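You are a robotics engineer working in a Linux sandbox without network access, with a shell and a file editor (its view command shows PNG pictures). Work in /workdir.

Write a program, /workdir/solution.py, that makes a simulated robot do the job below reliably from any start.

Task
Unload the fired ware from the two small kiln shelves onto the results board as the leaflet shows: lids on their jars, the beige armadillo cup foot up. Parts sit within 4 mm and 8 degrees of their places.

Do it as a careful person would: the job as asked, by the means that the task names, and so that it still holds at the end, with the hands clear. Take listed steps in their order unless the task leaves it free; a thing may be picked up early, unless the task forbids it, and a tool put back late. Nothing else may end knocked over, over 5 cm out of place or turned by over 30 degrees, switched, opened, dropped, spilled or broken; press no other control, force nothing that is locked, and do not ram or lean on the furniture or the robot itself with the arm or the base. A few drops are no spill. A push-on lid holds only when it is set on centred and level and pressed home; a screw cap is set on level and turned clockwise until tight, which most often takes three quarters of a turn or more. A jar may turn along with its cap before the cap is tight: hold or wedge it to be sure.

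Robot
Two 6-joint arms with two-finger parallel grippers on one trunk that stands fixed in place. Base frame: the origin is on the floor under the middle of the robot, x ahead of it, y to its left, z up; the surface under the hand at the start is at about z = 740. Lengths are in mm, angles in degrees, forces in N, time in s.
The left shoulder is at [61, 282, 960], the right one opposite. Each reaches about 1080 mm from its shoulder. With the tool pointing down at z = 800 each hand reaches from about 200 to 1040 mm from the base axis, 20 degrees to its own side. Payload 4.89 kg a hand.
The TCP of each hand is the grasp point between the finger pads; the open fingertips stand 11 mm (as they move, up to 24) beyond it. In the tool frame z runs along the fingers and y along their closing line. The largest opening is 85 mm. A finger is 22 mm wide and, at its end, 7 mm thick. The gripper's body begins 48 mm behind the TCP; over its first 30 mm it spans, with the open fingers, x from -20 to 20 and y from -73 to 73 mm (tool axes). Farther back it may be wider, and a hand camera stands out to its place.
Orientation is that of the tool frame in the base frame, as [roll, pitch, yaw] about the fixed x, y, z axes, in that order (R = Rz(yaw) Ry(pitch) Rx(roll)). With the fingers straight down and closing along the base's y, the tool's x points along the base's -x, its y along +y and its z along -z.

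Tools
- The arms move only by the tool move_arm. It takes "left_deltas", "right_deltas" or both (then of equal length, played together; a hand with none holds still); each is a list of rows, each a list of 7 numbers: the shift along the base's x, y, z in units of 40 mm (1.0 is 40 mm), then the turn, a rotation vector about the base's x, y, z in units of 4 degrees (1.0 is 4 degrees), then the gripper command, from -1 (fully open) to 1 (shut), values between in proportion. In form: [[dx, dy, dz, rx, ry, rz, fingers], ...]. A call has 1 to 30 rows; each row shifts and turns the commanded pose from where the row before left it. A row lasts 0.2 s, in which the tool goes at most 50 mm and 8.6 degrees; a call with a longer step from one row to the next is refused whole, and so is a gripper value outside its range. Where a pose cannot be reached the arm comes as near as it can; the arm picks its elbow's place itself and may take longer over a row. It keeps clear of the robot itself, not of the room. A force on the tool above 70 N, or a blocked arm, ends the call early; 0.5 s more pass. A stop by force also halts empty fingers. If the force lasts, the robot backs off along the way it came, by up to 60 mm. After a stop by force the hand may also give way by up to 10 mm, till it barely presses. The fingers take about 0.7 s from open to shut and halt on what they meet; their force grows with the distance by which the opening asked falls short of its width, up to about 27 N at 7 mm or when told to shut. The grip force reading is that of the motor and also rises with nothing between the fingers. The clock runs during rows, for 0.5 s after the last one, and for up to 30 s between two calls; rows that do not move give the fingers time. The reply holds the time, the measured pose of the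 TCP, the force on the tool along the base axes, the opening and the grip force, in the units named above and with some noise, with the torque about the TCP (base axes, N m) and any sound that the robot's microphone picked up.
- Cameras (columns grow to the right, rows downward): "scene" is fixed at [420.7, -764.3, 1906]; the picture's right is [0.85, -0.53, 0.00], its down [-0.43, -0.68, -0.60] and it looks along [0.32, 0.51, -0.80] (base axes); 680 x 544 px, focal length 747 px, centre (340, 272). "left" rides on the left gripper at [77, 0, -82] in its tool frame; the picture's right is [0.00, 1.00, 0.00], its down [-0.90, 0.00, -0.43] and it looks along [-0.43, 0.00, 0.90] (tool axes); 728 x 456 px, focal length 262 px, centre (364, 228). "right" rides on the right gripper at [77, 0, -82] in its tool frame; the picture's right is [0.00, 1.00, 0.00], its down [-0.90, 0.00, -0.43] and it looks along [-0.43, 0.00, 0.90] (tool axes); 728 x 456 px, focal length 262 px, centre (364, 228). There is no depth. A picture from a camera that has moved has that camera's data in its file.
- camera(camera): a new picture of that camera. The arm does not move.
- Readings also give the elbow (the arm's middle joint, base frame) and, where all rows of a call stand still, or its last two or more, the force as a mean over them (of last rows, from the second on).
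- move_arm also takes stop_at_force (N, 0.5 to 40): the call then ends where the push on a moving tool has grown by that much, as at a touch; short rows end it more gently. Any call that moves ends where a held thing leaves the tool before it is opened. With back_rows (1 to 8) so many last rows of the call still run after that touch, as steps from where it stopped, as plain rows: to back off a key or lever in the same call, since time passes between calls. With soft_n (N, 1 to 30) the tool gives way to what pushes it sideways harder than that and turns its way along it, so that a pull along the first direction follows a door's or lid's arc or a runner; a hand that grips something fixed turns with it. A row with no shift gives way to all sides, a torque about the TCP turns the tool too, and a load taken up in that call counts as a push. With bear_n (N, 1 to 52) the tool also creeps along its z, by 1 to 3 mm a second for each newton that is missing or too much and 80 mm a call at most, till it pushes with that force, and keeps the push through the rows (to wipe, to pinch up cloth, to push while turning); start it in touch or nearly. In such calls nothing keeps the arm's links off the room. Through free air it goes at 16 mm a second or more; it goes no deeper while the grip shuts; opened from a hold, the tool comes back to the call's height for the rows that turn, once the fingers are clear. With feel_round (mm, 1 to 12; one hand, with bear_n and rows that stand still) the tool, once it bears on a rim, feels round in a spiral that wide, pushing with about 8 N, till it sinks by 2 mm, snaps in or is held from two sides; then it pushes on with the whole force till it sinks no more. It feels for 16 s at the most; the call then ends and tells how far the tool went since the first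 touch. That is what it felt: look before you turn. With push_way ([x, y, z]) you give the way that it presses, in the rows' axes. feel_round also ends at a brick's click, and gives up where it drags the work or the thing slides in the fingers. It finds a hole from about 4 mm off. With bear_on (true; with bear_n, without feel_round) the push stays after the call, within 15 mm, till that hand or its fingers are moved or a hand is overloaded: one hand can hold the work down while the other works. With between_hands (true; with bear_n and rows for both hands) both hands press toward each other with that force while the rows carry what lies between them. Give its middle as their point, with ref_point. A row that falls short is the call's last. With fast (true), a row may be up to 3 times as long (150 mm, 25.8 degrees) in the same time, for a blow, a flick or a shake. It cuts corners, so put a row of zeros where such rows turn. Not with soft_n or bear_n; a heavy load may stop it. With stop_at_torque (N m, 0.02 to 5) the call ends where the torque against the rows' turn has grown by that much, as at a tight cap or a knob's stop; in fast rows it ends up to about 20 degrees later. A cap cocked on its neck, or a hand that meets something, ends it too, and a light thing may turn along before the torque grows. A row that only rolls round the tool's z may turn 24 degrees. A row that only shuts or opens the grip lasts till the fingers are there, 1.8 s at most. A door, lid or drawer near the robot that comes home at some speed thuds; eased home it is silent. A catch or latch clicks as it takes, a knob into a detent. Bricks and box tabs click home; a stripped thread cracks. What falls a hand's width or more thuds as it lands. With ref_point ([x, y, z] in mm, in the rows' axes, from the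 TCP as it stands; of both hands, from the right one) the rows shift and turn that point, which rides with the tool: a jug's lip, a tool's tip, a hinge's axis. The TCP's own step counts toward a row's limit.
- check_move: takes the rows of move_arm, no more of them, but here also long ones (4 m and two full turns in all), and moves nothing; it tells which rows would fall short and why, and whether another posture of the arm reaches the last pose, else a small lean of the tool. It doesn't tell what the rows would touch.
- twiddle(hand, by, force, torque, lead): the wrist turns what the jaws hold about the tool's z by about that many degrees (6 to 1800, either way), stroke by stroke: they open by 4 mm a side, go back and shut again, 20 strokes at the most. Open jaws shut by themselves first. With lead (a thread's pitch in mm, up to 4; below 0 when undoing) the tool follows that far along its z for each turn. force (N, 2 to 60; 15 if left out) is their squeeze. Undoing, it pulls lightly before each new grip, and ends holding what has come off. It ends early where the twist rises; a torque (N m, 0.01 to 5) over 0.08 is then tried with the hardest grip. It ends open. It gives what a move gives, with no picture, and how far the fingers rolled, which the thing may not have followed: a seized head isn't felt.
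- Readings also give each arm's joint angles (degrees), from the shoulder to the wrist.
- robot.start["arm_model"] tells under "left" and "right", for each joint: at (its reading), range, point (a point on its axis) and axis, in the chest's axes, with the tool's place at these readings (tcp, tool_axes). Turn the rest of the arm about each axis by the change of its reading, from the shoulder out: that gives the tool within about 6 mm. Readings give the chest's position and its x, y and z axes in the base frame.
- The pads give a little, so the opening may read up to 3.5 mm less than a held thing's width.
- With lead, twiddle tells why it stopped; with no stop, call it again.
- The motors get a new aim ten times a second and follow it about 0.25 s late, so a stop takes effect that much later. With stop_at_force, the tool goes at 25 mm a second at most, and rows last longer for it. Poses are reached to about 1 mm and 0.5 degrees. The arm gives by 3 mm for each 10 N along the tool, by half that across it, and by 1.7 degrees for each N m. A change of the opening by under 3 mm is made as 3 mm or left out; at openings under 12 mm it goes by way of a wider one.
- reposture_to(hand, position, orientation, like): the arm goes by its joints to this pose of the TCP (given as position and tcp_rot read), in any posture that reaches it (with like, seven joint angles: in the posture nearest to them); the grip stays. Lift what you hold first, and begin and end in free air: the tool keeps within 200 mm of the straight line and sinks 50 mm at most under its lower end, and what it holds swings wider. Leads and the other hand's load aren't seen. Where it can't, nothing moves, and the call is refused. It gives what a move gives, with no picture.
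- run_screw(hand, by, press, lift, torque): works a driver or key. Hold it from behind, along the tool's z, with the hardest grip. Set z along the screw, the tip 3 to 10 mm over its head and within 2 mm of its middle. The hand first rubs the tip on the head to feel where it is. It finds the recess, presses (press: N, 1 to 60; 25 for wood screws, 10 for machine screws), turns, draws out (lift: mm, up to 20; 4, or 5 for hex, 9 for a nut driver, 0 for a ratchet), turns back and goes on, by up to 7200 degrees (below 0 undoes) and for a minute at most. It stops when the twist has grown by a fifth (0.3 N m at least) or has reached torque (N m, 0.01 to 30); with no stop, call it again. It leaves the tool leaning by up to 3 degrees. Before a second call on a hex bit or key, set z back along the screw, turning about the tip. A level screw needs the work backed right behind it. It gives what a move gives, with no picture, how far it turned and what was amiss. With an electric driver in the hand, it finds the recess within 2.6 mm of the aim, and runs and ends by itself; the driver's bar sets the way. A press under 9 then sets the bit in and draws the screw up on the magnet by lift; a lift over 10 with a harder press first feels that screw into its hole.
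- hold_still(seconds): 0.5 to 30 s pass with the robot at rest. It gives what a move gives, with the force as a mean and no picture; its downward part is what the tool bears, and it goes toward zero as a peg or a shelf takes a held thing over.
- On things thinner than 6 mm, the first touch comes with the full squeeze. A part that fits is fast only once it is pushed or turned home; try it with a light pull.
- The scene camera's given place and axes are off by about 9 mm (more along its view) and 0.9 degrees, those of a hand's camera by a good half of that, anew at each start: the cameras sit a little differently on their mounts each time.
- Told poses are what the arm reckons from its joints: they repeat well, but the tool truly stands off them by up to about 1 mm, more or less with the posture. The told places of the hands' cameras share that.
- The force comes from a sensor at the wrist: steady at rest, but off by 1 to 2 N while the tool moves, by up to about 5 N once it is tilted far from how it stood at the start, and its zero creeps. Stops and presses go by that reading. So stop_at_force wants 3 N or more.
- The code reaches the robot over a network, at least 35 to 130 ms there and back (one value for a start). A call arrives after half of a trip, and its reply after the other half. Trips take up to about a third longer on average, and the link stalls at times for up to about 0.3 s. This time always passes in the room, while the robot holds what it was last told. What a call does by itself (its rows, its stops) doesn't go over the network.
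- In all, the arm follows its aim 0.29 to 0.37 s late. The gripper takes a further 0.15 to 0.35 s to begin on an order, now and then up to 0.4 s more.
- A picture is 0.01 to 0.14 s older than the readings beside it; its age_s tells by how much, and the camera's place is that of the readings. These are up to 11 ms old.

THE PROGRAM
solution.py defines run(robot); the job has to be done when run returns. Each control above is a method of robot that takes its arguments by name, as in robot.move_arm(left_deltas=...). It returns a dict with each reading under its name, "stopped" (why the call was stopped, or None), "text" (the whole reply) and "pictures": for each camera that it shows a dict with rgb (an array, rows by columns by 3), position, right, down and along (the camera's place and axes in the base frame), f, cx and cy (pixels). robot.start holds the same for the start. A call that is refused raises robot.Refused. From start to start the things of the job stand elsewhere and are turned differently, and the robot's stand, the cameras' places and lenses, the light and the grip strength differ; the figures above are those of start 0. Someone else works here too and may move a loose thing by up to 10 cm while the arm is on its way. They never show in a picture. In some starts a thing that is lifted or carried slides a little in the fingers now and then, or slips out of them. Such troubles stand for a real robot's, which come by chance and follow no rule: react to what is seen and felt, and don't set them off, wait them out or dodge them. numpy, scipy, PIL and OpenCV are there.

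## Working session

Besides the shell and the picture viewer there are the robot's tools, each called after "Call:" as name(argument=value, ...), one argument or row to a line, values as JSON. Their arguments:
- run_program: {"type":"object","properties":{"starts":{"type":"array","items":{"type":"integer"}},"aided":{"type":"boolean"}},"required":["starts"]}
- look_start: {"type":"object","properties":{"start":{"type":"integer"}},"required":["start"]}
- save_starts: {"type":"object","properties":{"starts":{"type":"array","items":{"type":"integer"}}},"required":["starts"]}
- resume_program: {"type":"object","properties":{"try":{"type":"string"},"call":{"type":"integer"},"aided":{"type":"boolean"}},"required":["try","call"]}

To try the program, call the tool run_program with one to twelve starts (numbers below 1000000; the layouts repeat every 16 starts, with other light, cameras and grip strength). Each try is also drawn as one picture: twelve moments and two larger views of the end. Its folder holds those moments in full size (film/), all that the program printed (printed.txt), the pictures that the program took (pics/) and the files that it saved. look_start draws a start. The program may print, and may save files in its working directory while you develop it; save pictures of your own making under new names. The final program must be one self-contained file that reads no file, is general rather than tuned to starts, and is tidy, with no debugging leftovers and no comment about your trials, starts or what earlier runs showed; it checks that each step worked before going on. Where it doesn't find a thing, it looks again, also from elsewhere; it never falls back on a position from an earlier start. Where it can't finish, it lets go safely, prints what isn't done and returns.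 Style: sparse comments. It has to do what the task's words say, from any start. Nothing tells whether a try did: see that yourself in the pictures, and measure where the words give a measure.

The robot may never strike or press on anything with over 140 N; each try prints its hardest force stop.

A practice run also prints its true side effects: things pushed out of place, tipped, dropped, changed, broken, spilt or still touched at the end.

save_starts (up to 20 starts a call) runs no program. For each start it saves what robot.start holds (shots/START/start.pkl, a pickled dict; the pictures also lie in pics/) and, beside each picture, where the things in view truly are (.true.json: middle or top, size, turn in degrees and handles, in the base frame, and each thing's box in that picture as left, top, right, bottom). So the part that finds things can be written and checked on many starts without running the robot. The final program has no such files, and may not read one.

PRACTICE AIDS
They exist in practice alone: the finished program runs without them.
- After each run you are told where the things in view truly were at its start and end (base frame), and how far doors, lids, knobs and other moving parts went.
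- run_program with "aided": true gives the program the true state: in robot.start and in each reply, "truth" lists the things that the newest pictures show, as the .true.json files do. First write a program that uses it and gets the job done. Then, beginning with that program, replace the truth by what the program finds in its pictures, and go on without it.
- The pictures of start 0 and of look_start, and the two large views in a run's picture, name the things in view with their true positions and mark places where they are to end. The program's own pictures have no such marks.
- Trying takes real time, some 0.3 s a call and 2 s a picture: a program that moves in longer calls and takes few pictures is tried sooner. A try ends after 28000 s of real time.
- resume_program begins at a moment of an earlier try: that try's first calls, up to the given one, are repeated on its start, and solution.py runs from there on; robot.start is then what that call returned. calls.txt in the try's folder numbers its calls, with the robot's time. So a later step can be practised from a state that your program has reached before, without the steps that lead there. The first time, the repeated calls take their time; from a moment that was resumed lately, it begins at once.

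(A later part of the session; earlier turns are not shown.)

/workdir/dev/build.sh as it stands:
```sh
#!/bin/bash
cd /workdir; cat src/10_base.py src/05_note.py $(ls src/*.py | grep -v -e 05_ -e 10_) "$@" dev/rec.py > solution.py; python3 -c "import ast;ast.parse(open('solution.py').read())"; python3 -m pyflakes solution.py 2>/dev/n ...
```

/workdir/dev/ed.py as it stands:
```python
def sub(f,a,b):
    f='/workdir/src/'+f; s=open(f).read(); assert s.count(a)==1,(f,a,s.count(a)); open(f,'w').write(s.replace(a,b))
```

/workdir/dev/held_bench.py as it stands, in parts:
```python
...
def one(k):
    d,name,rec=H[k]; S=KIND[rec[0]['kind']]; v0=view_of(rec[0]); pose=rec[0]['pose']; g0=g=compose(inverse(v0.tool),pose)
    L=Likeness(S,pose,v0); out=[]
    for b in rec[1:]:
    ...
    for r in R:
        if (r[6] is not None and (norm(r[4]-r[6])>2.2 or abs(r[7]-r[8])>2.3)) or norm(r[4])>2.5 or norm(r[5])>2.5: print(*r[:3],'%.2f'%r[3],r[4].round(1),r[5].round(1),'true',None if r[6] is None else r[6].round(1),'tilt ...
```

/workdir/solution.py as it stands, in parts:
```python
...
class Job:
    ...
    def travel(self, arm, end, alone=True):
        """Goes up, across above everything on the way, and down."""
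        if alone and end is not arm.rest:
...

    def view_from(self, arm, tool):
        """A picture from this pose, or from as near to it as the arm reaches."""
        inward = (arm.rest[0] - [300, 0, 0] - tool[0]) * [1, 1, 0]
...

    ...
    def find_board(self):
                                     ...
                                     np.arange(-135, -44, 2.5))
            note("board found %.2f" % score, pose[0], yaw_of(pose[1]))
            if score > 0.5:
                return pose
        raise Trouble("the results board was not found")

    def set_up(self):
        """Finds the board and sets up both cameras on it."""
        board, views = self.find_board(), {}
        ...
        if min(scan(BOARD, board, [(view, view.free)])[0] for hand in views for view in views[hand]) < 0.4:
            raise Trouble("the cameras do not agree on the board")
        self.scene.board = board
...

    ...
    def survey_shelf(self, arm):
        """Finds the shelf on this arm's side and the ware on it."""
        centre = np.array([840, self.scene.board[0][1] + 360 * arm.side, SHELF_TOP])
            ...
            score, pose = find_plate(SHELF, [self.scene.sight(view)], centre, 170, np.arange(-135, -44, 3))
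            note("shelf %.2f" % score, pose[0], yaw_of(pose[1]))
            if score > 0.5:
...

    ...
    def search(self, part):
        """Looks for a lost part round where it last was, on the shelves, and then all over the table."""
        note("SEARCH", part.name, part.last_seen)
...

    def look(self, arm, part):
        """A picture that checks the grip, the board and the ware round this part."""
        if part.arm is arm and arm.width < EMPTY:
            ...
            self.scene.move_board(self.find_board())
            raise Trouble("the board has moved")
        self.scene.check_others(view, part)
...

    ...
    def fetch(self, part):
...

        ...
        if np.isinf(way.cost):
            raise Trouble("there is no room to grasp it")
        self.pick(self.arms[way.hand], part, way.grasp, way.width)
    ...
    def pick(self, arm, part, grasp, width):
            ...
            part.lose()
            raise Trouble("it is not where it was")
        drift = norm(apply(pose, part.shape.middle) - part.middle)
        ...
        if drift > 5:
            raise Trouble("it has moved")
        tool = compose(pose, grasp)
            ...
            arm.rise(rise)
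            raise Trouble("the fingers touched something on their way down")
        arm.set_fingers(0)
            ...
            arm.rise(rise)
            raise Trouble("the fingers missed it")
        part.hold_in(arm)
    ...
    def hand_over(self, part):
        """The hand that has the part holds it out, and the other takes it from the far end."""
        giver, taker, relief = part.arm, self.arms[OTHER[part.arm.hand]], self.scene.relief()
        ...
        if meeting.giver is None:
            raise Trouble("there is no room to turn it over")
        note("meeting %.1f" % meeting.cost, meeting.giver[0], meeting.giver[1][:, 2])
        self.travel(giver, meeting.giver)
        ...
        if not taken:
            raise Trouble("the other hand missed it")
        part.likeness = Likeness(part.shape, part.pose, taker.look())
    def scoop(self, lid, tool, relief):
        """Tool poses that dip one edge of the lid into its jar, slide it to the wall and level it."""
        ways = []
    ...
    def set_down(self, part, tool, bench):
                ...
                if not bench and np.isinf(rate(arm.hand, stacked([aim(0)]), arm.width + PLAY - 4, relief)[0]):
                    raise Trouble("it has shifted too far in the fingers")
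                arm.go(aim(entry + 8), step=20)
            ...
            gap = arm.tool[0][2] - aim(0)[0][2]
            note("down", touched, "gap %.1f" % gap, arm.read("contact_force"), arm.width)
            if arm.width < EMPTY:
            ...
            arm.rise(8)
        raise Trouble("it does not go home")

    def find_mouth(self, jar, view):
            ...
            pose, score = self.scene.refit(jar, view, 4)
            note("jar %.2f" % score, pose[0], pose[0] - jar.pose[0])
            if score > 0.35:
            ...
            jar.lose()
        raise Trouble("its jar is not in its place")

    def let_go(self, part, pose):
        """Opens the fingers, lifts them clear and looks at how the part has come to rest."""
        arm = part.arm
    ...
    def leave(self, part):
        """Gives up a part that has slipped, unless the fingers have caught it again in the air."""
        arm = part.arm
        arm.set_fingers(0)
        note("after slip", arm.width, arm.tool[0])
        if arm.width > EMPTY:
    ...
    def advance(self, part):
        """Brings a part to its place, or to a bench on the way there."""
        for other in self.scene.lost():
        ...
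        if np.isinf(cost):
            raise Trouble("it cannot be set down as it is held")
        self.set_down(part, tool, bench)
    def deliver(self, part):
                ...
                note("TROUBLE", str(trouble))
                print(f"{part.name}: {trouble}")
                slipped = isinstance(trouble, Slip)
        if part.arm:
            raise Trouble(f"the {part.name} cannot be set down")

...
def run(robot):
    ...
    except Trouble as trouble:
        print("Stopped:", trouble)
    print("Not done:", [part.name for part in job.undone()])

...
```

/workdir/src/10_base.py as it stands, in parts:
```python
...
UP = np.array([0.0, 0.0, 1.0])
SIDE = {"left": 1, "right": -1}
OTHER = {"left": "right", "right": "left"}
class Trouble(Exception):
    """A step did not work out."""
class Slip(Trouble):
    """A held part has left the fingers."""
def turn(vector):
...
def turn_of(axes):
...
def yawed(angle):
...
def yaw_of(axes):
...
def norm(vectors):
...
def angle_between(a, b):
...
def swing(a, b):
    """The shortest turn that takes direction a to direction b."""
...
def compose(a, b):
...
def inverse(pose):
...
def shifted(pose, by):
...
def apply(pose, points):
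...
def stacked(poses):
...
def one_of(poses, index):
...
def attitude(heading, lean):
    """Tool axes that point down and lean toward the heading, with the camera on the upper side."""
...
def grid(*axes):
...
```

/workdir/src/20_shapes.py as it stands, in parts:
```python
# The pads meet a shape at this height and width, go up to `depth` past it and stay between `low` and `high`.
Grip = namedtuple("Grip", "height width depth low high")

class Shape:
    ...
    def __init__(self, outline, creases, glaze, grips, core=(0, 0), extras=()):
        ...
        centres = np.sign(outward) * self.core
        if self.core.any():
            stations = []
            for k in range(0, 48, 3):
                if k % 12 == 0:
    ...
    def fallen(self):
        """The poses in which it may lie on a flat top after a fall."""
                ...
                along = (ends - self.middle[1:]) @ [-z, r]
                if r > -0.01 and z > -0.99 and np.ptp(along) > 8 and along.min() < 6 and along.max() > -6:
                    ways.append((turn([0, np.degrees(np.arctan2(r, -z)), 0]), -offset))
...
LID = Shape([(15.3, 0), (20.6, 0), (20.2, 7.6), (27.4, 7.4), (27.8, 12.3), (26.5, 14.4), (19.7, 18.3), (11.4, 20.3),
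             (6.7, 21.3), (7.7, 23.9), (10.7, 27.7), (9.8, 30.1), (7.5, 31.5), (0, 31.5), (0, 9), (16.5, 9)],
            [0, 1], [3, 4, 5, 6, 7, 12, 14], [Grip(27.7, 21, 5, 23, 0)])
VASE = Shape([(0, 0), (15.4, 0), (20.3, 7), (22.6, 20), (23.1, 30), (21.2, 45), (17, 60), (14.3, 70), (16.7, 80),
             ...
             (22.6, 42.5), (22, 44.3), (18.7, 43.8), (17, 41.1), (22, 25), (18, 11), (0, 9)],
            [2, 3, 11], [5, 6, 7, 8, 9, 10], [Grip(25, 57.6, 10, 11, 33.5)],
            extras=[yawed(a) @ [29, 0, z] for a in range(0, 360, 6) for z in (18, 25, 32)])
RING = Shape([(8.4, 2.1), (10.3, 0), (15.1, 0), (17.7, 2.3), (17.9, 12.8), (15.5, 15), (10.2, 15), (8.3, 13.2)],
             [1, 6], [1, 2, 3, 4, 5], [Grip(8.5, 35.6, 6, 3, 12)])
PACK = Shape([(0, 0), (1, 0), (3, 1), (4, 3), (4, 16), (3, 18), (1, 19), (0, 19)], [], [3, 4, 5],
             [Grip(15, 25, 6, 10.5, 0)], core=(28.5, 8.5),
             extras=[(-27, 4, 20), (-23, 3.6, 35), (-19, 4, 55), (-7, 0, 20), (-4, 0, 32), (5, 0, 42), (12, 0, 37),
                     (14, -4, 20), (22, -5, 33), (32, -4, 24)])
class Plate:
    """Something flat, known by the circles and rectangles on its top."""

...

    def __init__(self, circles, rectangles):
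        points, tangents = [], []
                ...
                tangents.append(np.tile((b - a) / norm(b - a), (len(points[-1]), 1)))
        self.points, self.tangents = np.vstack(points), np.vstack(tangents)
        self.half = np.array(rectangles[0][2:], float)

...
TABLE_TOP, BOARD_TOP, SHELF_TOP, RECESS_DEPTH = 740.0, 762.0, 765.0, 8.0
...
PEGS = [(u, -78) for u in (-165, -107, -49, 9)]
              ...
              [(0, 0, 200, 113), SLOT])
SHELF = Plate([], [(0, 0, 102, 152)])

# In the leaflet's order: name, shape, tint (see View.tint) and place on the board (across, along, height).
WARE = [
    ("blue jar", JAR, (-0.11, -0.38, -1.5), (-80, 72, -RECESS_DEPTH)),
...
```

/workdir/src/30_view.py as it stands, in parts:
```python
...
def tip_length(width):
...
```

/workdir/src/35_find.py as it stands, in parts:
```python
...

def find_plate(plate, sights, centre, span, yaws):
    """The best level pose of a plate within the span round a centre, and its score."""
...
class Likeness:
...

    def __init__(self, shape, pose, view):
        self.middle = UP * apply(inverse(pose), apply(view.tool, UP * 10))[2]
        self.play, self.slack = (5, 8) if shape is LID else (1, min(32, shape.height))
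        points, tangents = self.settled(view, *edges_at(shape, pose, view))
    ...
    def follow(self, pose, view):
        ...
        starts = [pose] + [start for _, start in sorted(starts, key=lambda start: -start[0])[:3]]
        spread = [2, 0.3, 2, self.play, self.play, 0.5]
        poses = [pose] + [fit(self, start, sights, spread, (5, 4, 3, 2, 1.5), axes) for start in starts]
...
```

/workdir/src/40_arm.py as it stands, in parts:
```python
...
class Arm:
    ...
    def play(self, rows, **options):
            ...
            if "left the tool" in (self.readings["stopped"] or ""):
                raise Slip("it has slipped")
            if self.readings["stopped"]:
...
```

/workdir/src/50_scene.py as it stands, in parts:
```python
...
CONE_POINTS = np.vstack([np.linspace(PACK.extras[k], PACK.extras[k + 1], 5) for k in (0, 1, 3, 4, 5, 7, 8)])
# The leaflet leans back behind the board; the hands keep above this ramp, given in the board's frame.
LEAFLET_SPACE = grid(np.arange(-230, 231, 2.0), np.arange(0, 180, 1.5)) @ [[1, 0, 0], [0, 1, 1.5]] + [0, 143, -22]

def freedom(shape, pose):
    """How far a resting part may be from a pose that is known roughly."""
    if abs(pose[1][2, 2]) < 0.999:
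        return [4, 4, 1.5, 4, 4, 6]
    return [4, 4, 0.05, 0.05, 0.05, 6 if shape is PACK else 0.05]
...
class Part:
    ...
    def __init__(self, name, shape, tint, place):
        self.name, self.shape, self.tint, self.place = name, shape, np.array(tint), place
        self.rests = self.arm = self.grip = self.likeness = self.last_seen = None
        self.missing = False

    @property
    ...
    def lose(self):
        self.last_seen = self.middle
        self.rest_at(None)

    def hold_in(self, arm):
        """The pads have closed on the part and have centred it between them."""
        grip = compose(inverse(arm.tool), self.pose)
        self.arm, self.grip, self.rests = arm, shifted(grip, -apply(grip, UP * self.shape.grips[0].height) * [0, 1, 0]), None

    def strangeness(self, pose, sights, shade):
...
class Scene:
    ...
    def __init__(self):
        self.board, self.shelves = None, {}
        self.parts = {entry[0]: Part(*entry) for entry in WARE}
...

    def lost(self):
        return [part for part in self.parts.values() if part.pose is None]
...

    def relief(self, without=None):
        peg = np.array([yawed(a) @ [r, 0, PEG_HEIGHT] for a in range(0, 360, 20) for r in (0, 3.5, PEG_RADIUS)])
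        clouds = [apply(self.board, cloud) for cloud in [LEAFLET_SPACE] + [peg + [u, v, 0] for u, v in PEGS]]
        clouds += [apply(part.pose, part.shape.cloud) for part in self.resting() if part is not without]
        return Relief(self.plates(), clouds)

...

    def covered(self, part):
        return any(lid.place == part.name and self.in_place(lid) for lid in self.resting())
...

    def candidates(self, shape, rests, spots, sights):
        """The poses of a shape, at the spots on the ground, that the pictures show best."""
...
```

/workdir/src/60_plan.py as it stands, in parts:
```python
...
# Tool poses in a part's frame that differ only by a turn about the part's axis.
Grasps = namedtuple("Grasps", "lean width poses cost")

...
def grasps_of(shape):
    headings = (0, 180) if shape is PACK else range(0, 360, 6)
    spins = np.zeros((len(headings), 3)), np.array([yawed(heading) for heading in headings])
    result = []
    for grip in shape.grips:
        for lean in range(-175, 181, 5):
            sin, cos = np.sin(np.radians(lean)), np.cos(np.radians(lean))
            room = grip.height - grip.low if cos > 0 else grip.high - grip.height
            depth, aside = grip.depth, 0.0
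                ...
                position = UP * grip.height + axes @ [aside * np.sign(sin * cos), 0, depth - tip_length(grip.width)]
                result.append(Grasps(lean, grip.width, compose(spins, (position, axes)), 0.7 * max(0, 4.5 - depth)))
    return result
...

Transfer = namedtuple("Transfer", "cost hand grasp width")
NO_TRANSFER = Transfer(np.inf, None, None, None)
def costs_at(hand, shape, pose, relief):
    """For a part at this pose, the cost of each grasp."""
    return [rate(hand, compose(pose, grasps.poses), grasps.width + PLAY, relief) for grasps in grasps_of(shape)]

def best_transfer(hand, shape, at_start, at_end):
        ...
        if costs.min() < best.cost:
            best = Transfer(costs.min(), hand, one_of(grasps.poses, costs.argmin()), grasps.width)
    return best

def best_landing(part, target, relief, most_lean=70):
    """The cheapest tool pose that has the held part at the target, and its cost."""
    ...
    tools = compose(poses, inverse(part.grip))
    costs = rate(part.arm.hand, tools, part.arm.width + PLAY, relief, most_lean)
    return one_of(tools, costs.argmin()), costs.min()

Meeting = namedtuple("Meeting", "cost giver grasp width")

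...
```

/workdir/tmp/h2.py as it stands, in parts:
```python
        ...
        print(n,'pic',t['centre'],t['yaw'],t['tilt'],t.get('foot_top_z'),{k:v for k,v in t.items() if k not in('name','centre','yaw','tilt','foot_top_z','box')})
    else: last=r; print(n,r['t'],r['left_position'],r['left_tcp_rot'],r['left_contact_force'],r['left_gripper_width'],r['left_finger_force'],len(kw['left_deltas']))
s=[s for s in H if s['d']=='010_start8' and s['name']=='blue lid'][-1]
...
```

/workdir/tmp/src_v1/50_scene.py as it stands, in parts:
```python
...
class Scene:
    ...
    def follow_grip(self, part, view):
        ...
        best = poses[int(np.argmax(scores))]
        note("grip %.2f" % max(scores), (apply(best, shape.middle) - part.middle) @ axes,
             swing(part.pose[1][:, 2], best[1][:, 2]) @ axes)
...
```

```bash
cd /workdir; python3 - <<'E'
exec(open('/workdir/dev/ed.py').read())
# shapes
sub('20_shapes.py','''Grip = namedtuple("Grip", "height width depth low high")''','''Grip = namedtuple("Grip", "height width depth low high cost", defaults=[0])''')
sub('20_shapes.py','[Grip(27.7, 21, 5, 23, 0)])','[Grip(27.7, 21, 5, 23, 0), Grip(10, 55.4, 6, 2, 31, 6)])')
sub('20_shapes.py','[2, 3, 11], [5, 6','[2, 5, 11], [5, 6')
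sub('20_shapes.py','[Grip(15, 25, 6, 10.5, 0)], core','[Grip(15, 25, 6, 10.5, 0), Grip(14, 65, 8, 9.5, 40, 8)], core')
sub('20_shapes.py','''        if self.core.any():
            ways = [(turn([90 * side, 0, 0]), self.radius + self.core[1]) for side in (1, -1)]
''','''        if self.core.any():
            ways = [(turn([angle, 0, 0]), -(self.hull @ turn([angle, 0, 0])[2]).min()) for angle in (90, -90, 125, -125)]
''')
sub('20_shapes.py','along.min() < 6 and along.max() > -6','along.min() < 3 and along.max() > -3')
sub('20_shapes.py','''    """Something flat, known by the circles and rectangles on its top."""''','''    """Something flat, known by the circles and rectangles on its face."""''')
sub('20_shapes.py','def __init__(self, circles, rectangles):','def __init__(self, circles, rectangles, slope=0):')
sub('20_shapes.py','''        self.points, self.tangents = np.vstack(points), np.vstack(tangents)
        self.half''','''        self.points, self.tangents = (np.vstack(rows) @ turn([-slope, 0, 0]) for rows in (points, tangents))
        self.half''')
sub('20_shapes.py','''SHELF = Plate([], [(0, 0, 102, 152)])
''','''SHELF = Plate([], [(0, 0, 102, 152)])
LEAFLET = Plate([], [(0, 148.5, 210, 148.5)], 60)
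LEAFLET_CLOUD = grid(np.arange(-212, 213, 2.0), np.arange(-4, 300, 3.0), [0]) @ turn([-60, 0, 0])
''')
# find
sub('35_find.py','''    def __init__(self, shape, pose, view):
        self.middle = UP * apply(inverse(pose), apply(view.tool, UP * 10))[2]
''','''    def __init__(self, shape, pose, view, height):
        self.middle = UP * height
''')
sub('35_find.py','spread = [2, 0.3, 2, self.play, self.play, 0.5]','spread = [self.slack / 8, 0.3, self.slack / 8, self.play, self.play, 0.5]')
sub('35_find.py','''def find_plate(''','''def fit_freely(shape, pose, sights):
    """The best pose near this one, at any height and tilt."""
    offsets = grid(*[np.arange(-9, 10, 3)] * 3)
    for size in (20, 10):
        options = [moved(pose, np.r_[0, 0, 0, size * axis], apply(pose, shape.middle))
                   for axis in np.vstack([np.zeros(3), np.eye(3), -np.eye(3)])]
        scores = np.array([scan(shape, option, sights, offsets, 1.5) for option in options])
        option, offset = np.unravel_index(scores.argmax(), scores.shape)
        pose = fit(shape, shifted(options[option], offsets[offset]), sights, [4, 4, 4, 8, 8, 8], (5, 3, 2, 2))
    return pose


def find_plate(''')
# plan
s=open('/workdir/src/60_plan.py').read()
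s=s.replace('"lean width poses cost"','"lean grip poses cost"')
s=s.replace('''    headings = (0, 180) if shape is PACK else range(0, 360, 6)
    spins = np.zeros((len(headings), 3)), np.array([yawed(heading) for heading in headings])
    result = []
    for grip in shape.grips:
''','''    result = []
    for k, grip in enumerate(shape.grips):
        headings = (90 * k, 90 * k + 180) if shape is PACK else range(0, 360, 6)
        spins = np.zeros((len(headings), 3)), np.array([yawed(heading) for heading in headings])
''')
s=s.replace('result.append(Grasps(lean, grip.width, compose(spins, (position, axes)), 0.7 * max(0, 4.5 - depth)))','result.append(Grasps(lean, grip, compose(spins, (position, axes)), grip.cost + 0.7 * max(0, 4.5 - depth)))')
s=s.replace('grasps.width + PLAY','grasps.grip.width + PLAY').replace('grasps.width)','grasps.grip)')
s=s.replace('"cost hand grasp width"','"cost hand grasp grip"').replace('"cost giver grasp width"','"cost giver grasp grip"')
open('/workdir/src/60_plan.py','w').write(s)

# scene
s=open('/workdir/src/50_scene.py').read()
a=s.index('# The leaflet leans'); b=s.index('\n\ndef freedom')
s=s[:a]+s[b:]
s=s.replace('''        self.rests = self.arm = self.grip = self.likeness = self.last_seen = None
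        self.missing = False
''','''        self.rests = self.arm = self.grip = self.likeness = self.last_pose = None
        self.missing, self.tries, self.ruled_out = False, 0, []
''')
s=s.replace('''        self.last_seen = self.middle
''','''        self.last_pose = self.pose
''')
s=s.replace('''    def hold_in(self, arm):
        """The pads have closed on the part and have centred it between them."""
        grip = compose(inverse(arm.tool), self.pose)
        self.arm, self.grip, self.rests = arm, shifted(grip, -apply(grip, UP * self.shape.grips[0].height) * [0, 1, 0]), None
''','''    def hold_in(self, arm, height):
        """The pads have closed on the part at this height and have centred it between them."""
        grip = compose(inverse(arm.tool), self.pose)
        self.arm, self.grip, self.rests = arm, shifted(grip, -apply(grip, UP * height) * [0, 1, 0]), None
''')
s=s.replace('self.board, self.shelves = None, {}','self.board, self.leaflet, self.shelves = None, None, {}')
s=s.replace('''        clouds = [apply(self.board, cloud) for cloud in [LEAFLET_SPACE] + [peg + [u, v, 0] for u, v in PEGS]]
        clouds += [apply(part.pose, part.shape.cloud) for part in self.resting() if part is not without]
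''','''        clouds = [apply(self.leaflet, LEAFLET_CLOUD)] + [apply(self.board, peg + [u, v, 0]) for u, v in PEGS]
        clouds += [apply(part.pose, part.shape.cloud) for part in self.resting() if part not in without]
''').replace('def relief(self, without=None):','def relief(self, *without):')
a=s.index('    def candidates(')
s=s[:a]+'''    def peaks(self, shape, rests, spots, sights, blur):
        """The ten poses of a shape, at the spots on the ground, that the pictures show best."""
        blocks = np.unique(spots[:, :2] // (30 + 30 * blur), axis=0, return_inverse=True)[1].ravel()
        peaks, best = [], []
        for block in range(blocks.max() + 1):
            here = spots[blocks == block]
            centre = here.mean(0)
            for rest in rests:
                scores = scan(shape, shifted(rest, centre), sights, here - centre, blur)
                peaks.append((scores.max(), shifted(rest, here[scores.argmax()])))
        for _, pose in sorted(peaks, key=lambda peak: -peak[0]):
            if len(best) < 10 and all(norm(pose[0] - other[0]) + norm(turn_of(pose[1] @ other[1].T)) / 2 > 12
                                      for other in best):
                best.append(pose)
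        return best

    def candidates(self, shape, spots, sights, fallen):
        """Poses in which the pictures may show a shape, each with a doubt about it."""
        rests = [(np.zeros(3), yawed(a)) for a in range(0, 180 if shape is PACK else 1, 10)]
        poses = [fit(shape, pose, sights, freedom(shape, pose)) for pose in self.peaks(shape, rests, spots, sights, 1.0)]
        result = [(pose, 0.0) for pose in poses]
        if fallen:
            some = spots[((spots[:, :2] - spots[0, :2]).round() % 6 == 0).all(1)]
            for pose in poses[:4] + self.peaks(shape, shape.fallen(), some, sights, 2.0):
                pose = fit_freely(shape, pose, sights)
                skin = apply(pose, shape.hull)
                above = (skin[:, 2] - self.ground(skin)).min()
                if shape is RING and pose[1][:, 2] @ [-0.3, 0, 1] < 0:
                    pose = compose(pose, (UP * RING.height, turn([180, 0, 0])))
                result.append((pose, 0.08 + 0.01 * max(0, abs(above) - 9)))
        return result

    def expected(self, part, sights):
        """Poses at which a lost part is likely to be, each with a doubt below zero."""
        poses = [] if part.last_pose is None or part.last_pose[0][2] > SHELF_TOP + 50 else [part.last_pose]
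        if part.shape is not LID or self.parts[part.place].rests is not None:
            poses.append(self.goal(part))
        return [(fit(part.shape, pose, sights, freedom(part.shape, pose)), -0.1) for pose in poses]

    def hunt(self, spots, views, fallen=False):
        """Looks for the lost parts among the spots on the ground: standing, and if asked in any other way."""
        spots = np.c_[spots[:, :2], self.ground(spots)]
        for least, anyhow in [(0.7 if fallen else 0.6, False), (FOUND, fallen)]:
            sights = [self.sight(view) for view in views]
            poses = {shape: self.candidates(shape, spots, sights, anyhow)
                     for shape in dict.fromkeys(part.shape for part in self.lost())}
            found = [(part.match(pose, sights, 0.25 + 0.25 * fallen) - doubt, part, pose) for part in self.lost()
                     for pose, doubt in poses[part.shape] + (self.expected(part, sights) if fallen else [])]
            for score, part, pose in sorted(found, key=lambda entry: -entry[0]):
                middle = apply(pose, part.shape.middle)
                taken = [other.middle for other in self.resting() if other.name != part.place] + part.ruled_out
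                free = all(norm(middle - other) > 25 for other in taken)
                note("   hunt", part.name, "%.2f" % score, middle, pose[1][:, 2]) if score > 0.35 and free and part.pose is None else None
                if score > least and part.pose is None and free:
                    part.rest_at(cones_first(pose, sights) if part.shape is PACK and pose[1][2, 2] > 0.9 else pose)
'''
open('/workdir/src/50_scene.py','w').write(s)
E
cat > src/70_job.py <<'E'


CRUISE = 856.0
DETOUR = 3.0
EMPTY = 6.0
TRIES = 10
# A lid goes on edge first: its tilt, and the shift toward the wall and the height of its skirt's lowest point.
SCOOP = [(15, -5, 13), (15, -4, 6), (15, 0, 4.5), (7.5, 1.6, 4), (0, 1.9, 3.5), (0, 0, 2)]


class Job:
    def __init__(self, robot):
        readings = dict(robot.start)
        self.arms = {hand: Arm(robot, hand, readings) for hand in SIDE}
        self.scene = Scene()

    # Moving about

    def park(self, arm):
        if norm(arm.tool[0] - arm.rest[0]) > 10:
            self.travel(arm, arm.rest)

    def carried(self, arm):
        """Points of what the arm holds, in the tool frame, and how far it may slide down without falling."""
        for part in self.scene.held():
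            if part.arm is arm:
                return apply(part.grip, part.shape.hull), min(22, part.shape.height / 2)
        return np.zeros((1, 3)), 0

    def travel(self, arm, end, alone=True):
        """Goes up, across above everything on the way, and down."""
        if alone and end is not arm.rest:
            self.park(self.arms[OTHER[arm.hand]])
        load, slide = self.carried(arm)
        path = between(arm.hand, arm.aim, end, np.linspace(0, 1, 20 + int(norm(end[0] - arm.aim[0]) / 10)))[0]
        body = np.hstack([body_of(arm.hand, path, gripper_cloud(round(max(arm.width, arm.opening)))),
                          apply(path, load) - slide * UP])
        lifts = CRUISE - body[..., 2].min(1)
        if self.scene.leaflet is not None:
            lifts = np.maximum(lifts, self.scene.relief().lifts(body)[-1])
        height = (path[0][:, 2] + lifts).max()
        arm.go(*[shifted(pose, UP * max(0, height - pose[0][2])) for pose in (arm.aim, end)], end,
               step=36 if slide else 46)

    def view_from(self, arm, tool):
        """A picture from this pose, or from as near to it as the arm reaches."""
        inward = (arm.rest[0] - [300, 0, 0] - tool[0]) * [1, 1, 0]
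        while posture(arm.hand, tool)[0] > 795:
            tool = shifted(tool, 10 * inward / norm(inward))
        turns = [moved(tool, np.r_[0, 0, 0, 0, 0, angle], tool[0]) for angle in (0, 10, -10, 20, -20, 30, -30)]
        self.travel(arm, next((pose for pose in turns if abs(posture(arm.hand, pose)[1]) < 166
                               and posture(arm.hand, pose)[0] < 805), tool))
        return arm.look()

    # Finding things

    def find_board(self):
        for hand, x, y, z in [("right", 700, 150, 1030), ("left", 700, 150, 1030), ("right", 800, 50, 1060),
                              ("left", 620, 50, 1080)]:
            arm = self.arms[hand]
            view = self.view_from(arm, (np.array([x, y * arm.side, z], float), attitude(10 * arm.side, 25)))
            score, pose = find_plate(BOARD, [self.scene.sight(view)], np.array([810, 0, BOARD_TOP]), 220,
                                     np.arange(-135, -44, 2.5))
            note("board found %.2f" % score, pose[0], yaw_of(pose[1]))
            if score > 0.5:
                return pose
        raise Trouble("the results board was not found")

    def set_up(self):
        """Finds the board and sets up both cameras on it."""
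        board, views = self.find_board(), {}
        for hand in ("right", "left"):
            arm = self.arms[hand]
            stations = [(-130, 150, 1030, 10, 25), (-40, 20, 920, 0, 25), (-10, 40, 880, 10, 10),
                        (-20, 40, 880, 60, 0), (-40, 40, 900, 120, -15)]
            views[hand] = [self.view_from(arm, (np.array([board[0][0] + x, board[0][1] + y * arm.side, z]),
                                                attitude(heading * arm.side, lean)))
                           for x, y, z, heading, lean in stations]
        board, mounts = calibrate(board, views)
        note("set up", [round(float(scan(BOARD, board, [(view, view.free)])[0]), 2) for hand in views for view in views[hand]])
        if min(scan(BOARD, board, [(view, view.free)])[0] for hand in views for view in views[hand]) < 0.4:
            raise Trouble("the cameras do not agree on the board")
        self.scene.board = board
        wood = apply(board, grid(np.arange(-190, 191, 10), np.arange(-100, 101, 10), [0]))
        for hand, arm in self.arms.items():
            arm.mount = mounts[hand]
            arm.white = np.median(np.vstack([view.colours(wood, view.free) for view in views[hand]]), 0) / BOARD_COLOUR

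    def find_leaflet(self):
        """Finds the leaflet's stand. If it does not show, the hands keep clear of the space behind the board."""
        behind = compose(self.scene.board, (np.array([0, 145, TABLE_TOP - BOARD_TOP]), np.eye(3)))
        for hand, y in (("left", 120), ("left", 0), ("right", -120)):
            view = self.view_from(self.arms[hand], (np.array([720, behind[0][1] + y, 1020]), attitude(0, 65)))
            score, pose = find_plate(LEAFLET, [(view, view.free)], behind[0] + [80, 0, 0], 180, np.arange(-129, -50, 3))
            note("leaflet %.2f" % score, pose[0], yaw_of(pose[1]))
            if score > 0.55:
                return pose
        return behind

    def look_round(self, arm, point):
        views = [self.view_from(arm, viewpoint(point + UP * 20, heading * arm.side, lean, 310))
                 for heading, lean in ((30, 32), (60, 10), (90, -12))]
        for view in views:
            self.scene.check_others(view)
        return views

    def survey_shelf(self, arm):
        """Finds the shelf on this arm's side and the ware on it."""
        centre = np.array([840, self.scene.board[0][1] + 360 * arm.side, SHELF_TOP])
        for heading, lean in ((20, 25), (60, 10), (0, 35)):
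            view = self.view_from(arm, viewpoint(centre, heading * arm.side, lean, 400))
            score, pose = find_plate(SHELF, [self.scene.sight(view)], centre, 170, np.arange(-135, -44, 3))
            note("shelf %.2f" % score, pose[0], yaw_of(pose[1]))
            if score > 0.5:
                views = self.look_round(arm, pose[0])
                pose = fit(SHELF, pose, [(view, view.free) for view in views], [5, 5, 0.01, 0.001, 0.001, 2], (5, 3, 2))
                self.scene.shelves[arm.hand] = np.r_[pose[0][:2], SHELF_TOP], pose[1]
                self.scene.hunt(apply(pose, grid(np.arange(-99, 100, 3), np.arange(-150, 151, 3), [0])), views)
                return

    def comb(self, place):
        place, spots = np.r_[place[:2], SHELF_TOP], grid(*[np.arange(-168, 169, 3)] * 2, [0])
        views = self.look_round(self.arms["left" if place[1] > self.scene.board[0][1] / 2 else "right"], place)
        self.scene.hunt(place + spots[norm(spots) < 170], views, fallen=True)

    def search(self, part):
        """Looks for a lost part round where it last was, on the shelves, and then all over the table."""
        note("SEARCH", part.name, part.last_pose and part.last_pose[0])
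        near = self.scene.board[0] if part.last_pose is None else part.last_pose[0]
        if part.last_pose is not None:
            self.comb(near)
        for arm in sorted(self.arms.values(), key=lambda arm: -arm.side * near[1]):
            if part.pose is None:
                self.survey_shelf(arm)
        places = grid([930, 700], self.scene.board[0][1] + np.arange(-480, 481, 240), [near[2]])
        for place in places[np.argsort(norm(places - near))]:
            if part.pose is None:
                self.comb(place)
        part.missing = part.pose is None

    def follow_grip(self, part):
        """Looks at how a held part lies in the fingers, and gives the picture."""
        if part.arm.width < EMPTY:
            raise Slip("it has slipped")
        view = part.arm.look()
        pose, score = part.likeness.follow(part.pose, view)
        note("grip %.2f" % score, (apply(pose, part.shape.middle) - part.middle) @ view.tool[1], swing(part.pose[1][:, 2], pose[1][:, 2]) @ view.tool[1])
        if score > 0.35:
            part.grip = compose(inverse(view.tool), pose)
        return view

    def look(self, arm, part):
        """A picture that checks the grip, the board and the ware round this part."""
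        view = self.follow_grip(part) if part.arm is arm else arm.look()
        if not self.scene.follow_board(view):
            self.scene.move_board(self.find_board())
            raise Trouble("the board has moved")
        self.scene.check_others(view, part)
        return view

    # Choosing a way

    def benches(self, part, relief, axes):
        """Free places, the roomiest first, on which a part can wait turned like this."""
        spots = np.vstack([apply(self.scene.board, np.array([[52.0, -80, 0]]))] + [
            apply(pose, grid(np.arange(-60, 61, 30), np.arange(-108, 109, 27), [0])) for pose in self.scene.shelves.values()])
        others = [other.middle for other in self.scene.resting() if other is not part] + [np.zeros(3)]
        room = np.minimum(cKDTree(others).query(spots)[0], 110) - spots[:, 0] / 20
        offset = -axes @ part.shape.middle * [1, 1, 0] - UP * (part.shape.skin @ axes[2]).min()
        poses = []
        for spot in spots[np.argsort(-room)] + offset:
            if all(norm(spot - pose[0]) > 85 for pose in poses):
                if relief.lifts(apply((spot, axes), part.shape.hull))[2] < 8.5:
                    poses.append((spot, axes))
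        return poses

    def stations(self, part, relief, ways):
        """The part's own place, and benches on which it is turned in each of these ways."""
        result = [Station(self.scene.goal(part), False, costs_at(part.shape, self.scene.goal(part), relief), 0.0)]
        for axes in ways:
            nearer = list(result)
            for pose in self.benches(part, relief, axes):
                here = costs_at(part.shape, pose, relief)
                result.append(Station(pose, True, here, best_transfer(part.shape, here, nearer).cost + DETOUR))
        return result

    def route(self, part, *without):
        """The best first grasp for a resting part, and the stations to go on to; None if it is to be handed over."""
        shape, relief, goal = part.shape, self.scene.relief(part, *without), self.scene.goal(part)
        start = costs_at(shape, part.pose, relief)
        lying = min(shape.fallen(), key=lambda pose: abs(pose[1][2, 2]))[1]
        for ways, enough in (([], DETOUR + 2), ([goal[1]], np.inf)):
            stations = self.stations(part, relief, ways)
            way = best_transfer(shape, start, stations)
            if way.cost < enough:
                return way, stations
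        if part.pose[1][:, 2] @ goal[1][:, 2] < -0.5:
            slanted = [np.array([0 if 30 <= slant(grasps) <= 35 else np.inf]) for grasps in grasps_of(shape)]
            way = best_transfer(shape, start, [Station(None, True, dict.fromkeys(SIDE, slanted), 0.0)])
            if way.cost < np.inf:
                return way, None
        if any(np.isfinite(costs).any() for hand in SIDE for costs in start[hand]):
            stations = self.stations(part, relief, [goal[1]] + [yawed(a) @ lying for a in range(0, 360, 60)])
        return best_transfer(shape, start, stations), stations

    def clear_way(self, part):
        """Moves the nearest neighbour that can be moved away from a part and from its place."""
        places = np.array([part.middle, apply(self.scene.goal(part), part.shape.middle)])
        others = [other for other in self.scene.resting() if other is not part and other.name != part.place
                  and norm(places[:1 if self.scene.in_place(other) else 2] - other.middle).min() < 130]
        for other in sorted(others, key=lambda other: norm(places - other.middle).min() - other.shape.height / 2
                            + 100 * self.scene.in_place(other)):
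            relief = self.scene.relief(other)
            stations = [Station(pose, True, costs_at(other.shape, pose, relief), 0.0)
                        for pose in self.benches(other, relief, other.pose[1]) if norm(places - pose[0]).min() > 135]
            way = best_transfer(other.shape, costs_at(other.shape, other.pose, relief), stations)
            if way.cost < np.inf:
                note("CLEAR", other.name)
                self.pick(other, way)
                return self.land(other, stations)
        part.tries = TRIES
        raise Trouble("there is no room to grasp it")

    # Picking and placing

    def pick(self, part, way):
        arm = self.arms[way.hand]
        arm.opening = way.grip.width + PLAY
        tool = compose(part.pose, way.grasp)
        tips = apply(tool, UP * tip_length(arm.opening))[2]
        rise = max(45, apply(part.pose, part.shape.hull)[:, 2].max() + 22 - tips)
        self.travel(arm, shifted(tool, UP * rise))
        pose, score = self.scene.refit(part, self.look(arm, part), 8)
        drift = norm(apply(pose, part.shape.middle) - part.middle)
        note("pick", part.name, "%.2f" % score, pose[0], pose[0] - part.pose[0])
        if score < (0.3 if drift < 3 else FOUND):
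            if not level(part.pose):
                part.ruled_out.append(part.middle)
            part.lose()
            raise Trouble("it is not where it was")
        part.rest_at(pose)
        if drift > 5:
            raise Trouble("it has moved")
        tool = compose(pose, way.grasp)
        if drift > 1.5:
            arm.go(shifted(tool, UP * rise))
        touched = arm.feel(tool, force=5)
        if not touched:
            arm.set_fingers(0)
        note("width", touched, arm.width, arm.read("contact_force"))
        if touched or abs(arm.width - way.grip.width) > 5:
            arm.set_fingers(way.grip.width + PLAY)
            part.lose()
            arm.rise(rise)
            raise Trouble("the fingers touched something on their way down" if touched else "the fingers missed it")
        part.hold_in(arm, way.grip.height)
        part.likeness = Likeness(part.shape, part.pose, arm.look(), way.grip.height)
        arm.rise(20, step=12)

    def hand_over(self, part, stations):
        """The hand that has the part holds it out, and the other takes it from the far end."""
        giver, taker = part.arm, self.arms[OTHER[part.arm.hand]]
        onward = np.min([[costs.min() + station.later for costs in station.costs[taker.hand]] for station in stations], 0)
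        for _ in range(3):
            planned = apply(part.grip, part.shape.middle)
            meeting = best_meeting(giver.hand, part.shape, part.grip, giver.width, onward,
                                   apply(self.scene.board, np.array([0.0, -60, 0])), self.scene.relief())
            if meeting.giver is None:
                raise Trouble("there is no room to turn it over")
            note("meeting %.1f" % meeting.cost, meeting.giver[0], meeting.giver[1][:, 2])
            self.travel(giver, meeting.giver)
            self.follow_grip(part)
            if norm(apply(part.grip, part.shape.middle) - planned) < 3:
                break
        taker.opening = meeting.grip.width + PLAY

        def taking(back):
            return compose(part.pose, compose(meeting.grasp, (-back * UP, np.eye(3))))

        self.travel(taker, taking(75), alone=False)
        self.follow_grip(part)
        touched = taker.feel(taking(40), taking(0), force=6)
        if not touched:
            taker.set_fingers(0)
        note("taken", touched, taker.width, taker.read("contact_force"), giver.read("contact_force"))
        taken = not touched and abs(taker.width - meeting.grip.width) < 5
        leaver = giver if taken else taker
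        if taken:
            part.hold_in(taker, meeting.grip.height)
        leaver.set_fingers(max(leaver.width, meeting.grip.width * (not taken)) + PLAY)
        leaver.go(compose(leaver.aim, (-75 * UP, np.eye(3))))
        self.park(leaver)
        if not taken:
            raise Trouble("the other hand missed it")
        part.likeness = Likeness(part.shape, part.pose, taker.look(), meeting.grip.height)

    def scoop(self, lid, tool, relief):
        """Tool poses that dip one edge of the lid into its jar, slide it to the wall and level it."""
        ways = []
        for side in (1, -1):
            toward = side * np.cross(tool[1][:, 1], UP)
            edge = compose(tool, lid.grip)[0] + SKIRT_RADIUS * toward
            ways.append([moved(tool, np.r_[shift * toward + height * UP, tilt * np.cross(UP, toward)], edge)
                         for tilt, shift, height in SCOOP])
        return min(ways, key=lambda way: rate(lid.arm.hand, stacked(way[2:3]), lid.arm.width, relief)[0])

    def find_mouth(self, jar, view):
        if jar.rests is not None:
            pose, score = self.scene.refit(jar, view, 4)
            note("jar %.2f" % score, pose[0], pose[0] - jar.pose[0])
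            if score > 0.3:
                return jar.rest_at(pose)
            jar.lose()
        raise Trouble("its jar is not in its place")

    def land(self, part, stations):
        """Sets a held part down on the best of these stations."""
        relief = self.scene.relief()
        options = [(*best_landing(part, station.pose, relief), station) for station in stations]
        tool, cost, station = min(options, key=lambda option: option[1] + option[2].later, default=(None, np.inf, None))
        if np.isinf(cost) or np.isinf(station.later):
            raise Trouble("it cannot be set down as it is held")
        note("landing", part.name, station.pose[0] if station.bench else "goal", "%.1f" % cost)
        self.set_down(part, tool, station.pose if station.bench else None)

    def set_down(self, part, tool, bench):
        """Sets a held part on a bench, or else on its place, with the tool about at this pose."""
        arm, scene = part.arm, self.scene
        entry = PEG_HEIGHT if bench or part.shape is RING else RECESS_DEPTH
        on_jar = part.shape is LID and not bench

        def aim(rise):
            if on_jar and scene.parts[part.place].rests is None:
                raise Trouble("its jar is not in its place")
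            target, held = bench or scene.goal(part), compose(tool, part.grip)
            axes = target[1] if part.shape is PACK else turn(swing(held[1][:, 2], target[1][:, 2])) @ held[1]
            return compose((target[0] + UP * rise, axes), inverse(part.grip))

        load, slide = self.carried(arm)
        high = max(CRUISE + slide - apply(tool, load)[:, 2].min(), entry + 30)
        if on_jar:
            self.travel(arm, shifted(aim(high), 50 * np.cross(tool[1][:, 1], UP)))
            self.find_mouth(scene.parts[part.place], self.look(arm, part))
        self.travel(arm, aim(high))
        self.look(arm, part)
        for _ in range(2):
            for _ in range(3):
                relief = scene.relief()
                if not bench and np.isinf(rate(arm.hand, stacked([aim(1.5)]), arm.width + PLAY - 4, relief)[0]):
                    raise Trouble("it has shifted too far in the fingers")
                arm.go(aim(entry + 8), step=20)
                self.look(arm, part)
                if norm(aim(entry + 8)[0] - arm.aim[0]) < 2.5:
                    break
            way = self.scoop(part, aim(0), relief) if on_jar else [aim(entry + 4)]
            touched = arm.feel(*way, aim(-15 if bench else -4), force=4)
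            gap = arm.tool[0][2] - aim(0)[0][2]
            note("down", touched, "gap %.1f" % gap, arm.read("contact_force"), arm.width)
            if arm.width < EMPTY:
                raise Slip("it has slipped")
            if gap < 3.5 or bench:
                return self.let_go(part, compose(aim(0), part.grip))
            arm.rise(8)
        raise Trouble("it does not go home")

    def let_go(self, part, pose):
        """Opens the fingers, lifts them clear and looks at how the part has come to rest."""
        arm = part.arm
        arm.set_fingers(arm.width + PLAY)
        part.rest_at(pose)
        arm.rise(55)
        view = self.look(arm, part)
        seen, score = self.scene.refit(part, view, 4, [3, 3, 2, 3, 3, 3])
        note("placed", part.name, "%.2f" % score, apply(seen, part.shape.middle) - part.middle, "tilt %.1f" % angle_between(seen[1][:, 2], pose[1][:, 2]))
        if score < 0.35 or angle_between(seen[1][:, 2], pose[1][:, 2]) > 7:
            part.lose()
        else:
            part.rest_at(self.scene.refit(part, view, 4)[0])

    def leave(self, part):
        """Gives up a part that has slipped, unless the fingers have caught it again in the air."""
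        arm = part.arm
        arm.set_fingers(0)
        note("after slip", arm.width, arm.tool[0])
        if arm.width > EMPTY:
            if not arm.feel(shifted(arm.aim, -8 * UP), force=3):
                return
            arm.set_fingers(arm.width + PLAY)
        part.lose()
        arm.rise(55)
        arm.opening = 85.0

    def put_aside(self, part):
        """Empties the hand onto a bench: upright or foot up if it can be, else turned as it is."""
        relief = self.scene.relief()
        ways = (self.scene.board[1], 0), (turn([180, 0, 0]), 5), (part.pose[1], 20)
        self.land(part, [Station(pose, True, None, later) for axes, later in ways
                         for pose in self.benches(part, relief, axes)])

    # The job

    def advance(self, part):
        """Brings a part to its place, or to a bench on the way there."""
        for other in self.scene.lost():
            if other.pose is None and not other.missing:
                self.search(other)
        if part.pose is None or (part.shape is LID and not self.scene.in_place(self.scene.parts[part.place])):
            part.tries = TRIES
        elif part is self.due():
            way, stations = self.route(part)
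            note("way", part.name, way.hand, "%.1f" % way.cost, stations and len(stations))
            if np.isinf(way.cost) or self.scene.blocked(part):
                return self.clear_way(part)
            self.pick(part, way)
            if stations is None:
                stations = self.stations(part, self.scene.relief(), [self.scene.goal(part)[1]])
                self.hand_over(part, stations)
            self.land(part, stations)

    def undone(self):
        return [part for part in self.scene.parts.values() if not self.scene.in_place(part)]

    def due(self):
        """The part in a hand, or else the first in the leaflet's order that is still to be tried."""
        return next(iter(self.scene.held() + [part for part in self.undone() if part.tries < TRIES]), None)

    def work(self):
        slipped = False
        while part := self.due():
            note("=====", part.name, self.arms["left"].readings["t"])
            try:
                if part.arm is None:
                    self.advance(part)
                elif slipped or part.arm.width < EMPTY:
                    self.leave(part)
                else:
                    self.put_aside(part)
                slipped = False
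            except Trouble as trouble:
                note("TROUBLE", str(trouble))
                print(f"{part.name}: {trouble}")
                slipped = isinstance(trouble, Slip)
            part.tries += 1
            if part.arm and part.tries > TRIES + 4:
                raise Trouble(f"the {part.name} cannot be set down")

    def review(self):
        for arm in self.arms.values():
            half = self.scene.board[0] + [0, 100 * arm.side, 30]
            self.scene.check_others(self.view_from(arm, viewpoint(half, 20 * arm.side, 15, 260)))

    def survey(self):
        self.park(self.arms["left"])
        self.set_up()
        self.scene.leaflet = self.find_leaflet()
        for hand in ("left", "right"):
            self.survey_shelf(self.arms[hand])

    def do(self):
        self.survey()
        for _ in range(2):
            for part in self.undone():
                part.tries, part.missing = 0, False
            if self.undone():
                self.work()
                self.review()
        for arm in self.arms.values():
            self.park(arm)


def run(robot):
    job = Job(robot)
    try:
        job.do()
    except Trouble as trouble:
        print("Stopped:", trouble)
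    print("Not done:", [part.name for part in job.undone()])
E
python3 - <<'E'
exec(open('/workdir/dev/ed.py').read())
s=open('/workdir/src/60_plan.py').read()
a=s.index('Transfer = namedtuple'); b=s.index('def best_landing')
s=s[:a]+'''# A place to set a part down, with both hands' costs of each grasp there and the cost of going on from it.
Station = namedtuple("Station", "pose bench costs later")
Transfer = namedtuple("Transfer", "cost hand grasp grip")


def costs_at(shape, pose, relief):
    """For a part at this pose, each hand's cost of each grasp."""
    return {hand: [rate(hand, compose(pose, grasps.poses), grasps.grip.width + PLAY, relief)
                   for grasps in grasps_of(shape)] for hand in SIDE}


def best_transfer(shape, start, stations):
    """The cheapest grasp, by its costs at the start, that also serves at one of the stations."""
    best = Transfer(np.inf, None, None, None)
    for hand in SIDE:
        for station in stations:
            for grasps, first, last in zip(grasps_of(shape), start[hand], station.costs[hand]):
                costs = first + (last if shape is PACK else last.min()) + grasps.cost + station.later
                if costs.min() < best.cost:
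                    best = Transfer(costs.min(), hand, one_of(grasps.poses, costs.argmin()), grasps.grip)
    return best


'''+s[b:]
s=s.replace('def best_landing(part, target, relief, most_lean=70):','def best_landing(part, target, relief):').replace('part.arm.width + PLAY, relief, most_lean)','part.arm.width + PLAY, relief)')
open('/workdir/src/60_plan.py','w').write(s)
sub('50_scene.py','''def freedom(shape, pose):
    """How far a resting part may be from a pose that is known roughly."""
    if abs(pose[1][2, 2]) < 0.999:
''','''def level(pose):
    return abs(pose[1][2, 2]) > 0.9995


def freedom(shape, pose):
    """How far a resting part may be from a pose that is known roughly."""
    if not level(pose):
''')
sub('50_scene.py','''    def lost(self):''','''    def held(self):
        return [part for part in self.parts.values() if part.arm is not None]

    def lost(self):''')
sub('50_scene.py','''    def covered(self, part):''','''    def blocked(self, part):
        """Whether a stray part lies on this one's place."""
        outline = cKDTree(apply(self.goal(part), part.shape.cloud)[:, :2])
        return any(outline.query(apply(other.pose, other.shape.hull)[:, :2])[0].min() < 4
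                   for other in self.resting() if other is not part and not self.in_place(other))

    def covered(self, part):''')
E
sed -i 's/L=Likeness(S,pose,v0)/L=Likeness(S,pose,v0,S.grips[0].height)/' dev/held_bench.py
dev/build.sh;  export OMP_NUM_THREADS=1 OPENBLAS_NUM_THREADS=1; python3 dev/held_bench.py | sed 's/  */ /g' | grep -v -e "jar [0-9]* 0" -e "cup [0-9]* 0"
```

```text
1589 solution.py
jar 86 min score 0.44 est rms [1.55 0.05 4.54] err rms [0.62 0.52 0.47] tilt err 0.63
lid 124 min score 0.72 est rms [0.31 0.37 0.41] err rms [0.57 0.46 0.61] tilt err 0.71
vase 46 min score 0.61 est rms [0. 0. 0.] err rms [0.52 0.41 0.54] tilt err 0.41
cup 114 min score 0.44 est rms [1.63 0.03 2.89] err rms [0.57 0.67 0.66] tilt err 0.49
ring 81 min score 0.47 est rms [0.07 0. 0.02] err rms [0.5 0.55 0.61] tilt err 0.35
pack 20 min score 0.56 est rms [0. 0. 0.] err rms 
17 amber lid 100 0.84 [-0.5 0.1 1.1] [-0.6 -3.2 -0.5] true [-0.2 0. 0.9] tilt 3.3 0
23 black lid 138 0.92 [-0.3 1.2 -0.8] [-4.9 -0.5 -1.3] true [-0.8 1.7 0.3] tilt 5.2 5
23 black lid 140 0.87 [-0.3 1.2 -0.8] [-4.9 -0.5 -1.3] true [-0.1 2. 0.4] tilt 4.0 4
23 black lid 142 0.88 [-0.3 1.2 -0.8] [-4.9 -0.5 -1.3] true [-1. 1.4 0.1] tilt 4.0 4
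28 amber lid 143 0.81 [-1.8 -0. 2. ] [-0.5 0.7 -0.1] true [ 0.3 0.3 -0.2] tilt 0.8 0
28 amber lid 145 0.74 [-1.8 -0. 2. ] [-0.5 0.7 -0.1] true [-0.9 0.5 0.4] tilt 0.2 1
28 amber lid 147 0.78 [-1.8 -0. 2. ] [-0.5 0.7 -0.1] true [-0.5 -0.1 0.5] tilt 0.2 1
29 amber lid 128 0.76 [0.2 0.9 0.3] [-3.9 -0. -1.8] true [-0.6 1. 1.7] tilt 4.3 6
29 amber lid 130 0.82 [0.2 0.9 0.3] [-3.9 -0. -1.8] true [-1. 1.4 2.1] tilt 4.1 6
29 amber lid 134 0.81 [0.2 0.9 0.3] [-3.9 -0. -1.8] true [-0.4 1.6 1.8] tilt 3.8 6
29 amber lid 138 0.88 [0.2 0.9 0.3] [-3.9 -0. -1.8] true [-0.7 1.3 1.1] tilt 3.4 5
29 amber lid 140 0.91 [0.2 0.9 0.3] [-3.9 -0. -1.8] true [-0.9 1.5 1.1] tilt 1.9 4
29 amber lid 152 0.87 [-0.2 1.3 0. ] [-5.5 -0.3 -2.6] true [0.2 1.9 1.1] tilt 6.0 6
29 amber lid 154 0.85 [-0.2 1.3 0. ] [-5.5 -0.3 -2.6] true [-0.1 1.5 0.3] tilt 5.2 5
29 amber lid 156 0.84 [-0.2 1.3 0. ] [-5.5 -0.3 -2.6] true [-0.2 1.3 0.5] tilt 3.9 4
8 blue lid 112 0.92 [-0.1 0.8 0.8] [-3.7 -0.8 -1. ] true [0.4 0.4 0.3] tilt 3.9 5
8 blue lid 114 0.92 [-0.1 0.8 0.8] [-3.7 -0.8 -1. ] true [0. 0.4 0.4] tilt 2.8 4
8 blue lid 116 0.92 [-0.1 0.8 0.8] [-3.7 -0.8 -1. ] true [-0.2 0.8 0.4] tilt 2.5 4
8 amber lid 144 0.88 [-0.1 0.7 0.9] [-2.7 0.2 -1.5] true [0.5 0.8 1.7] tilt 2.9 3
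8 amber lid 146 0.83 [-0.1 0.7 0.9] [-2.7 0.2 -1.5] true [0.2 0.6 0.8] tilt 1.5 2
8 amber lid 148 0.86 [-0.1 0.7 0.9] [-2.7 0.2 -1.5] true [0.5 0.3 1.3] tilt 1.5 2
```

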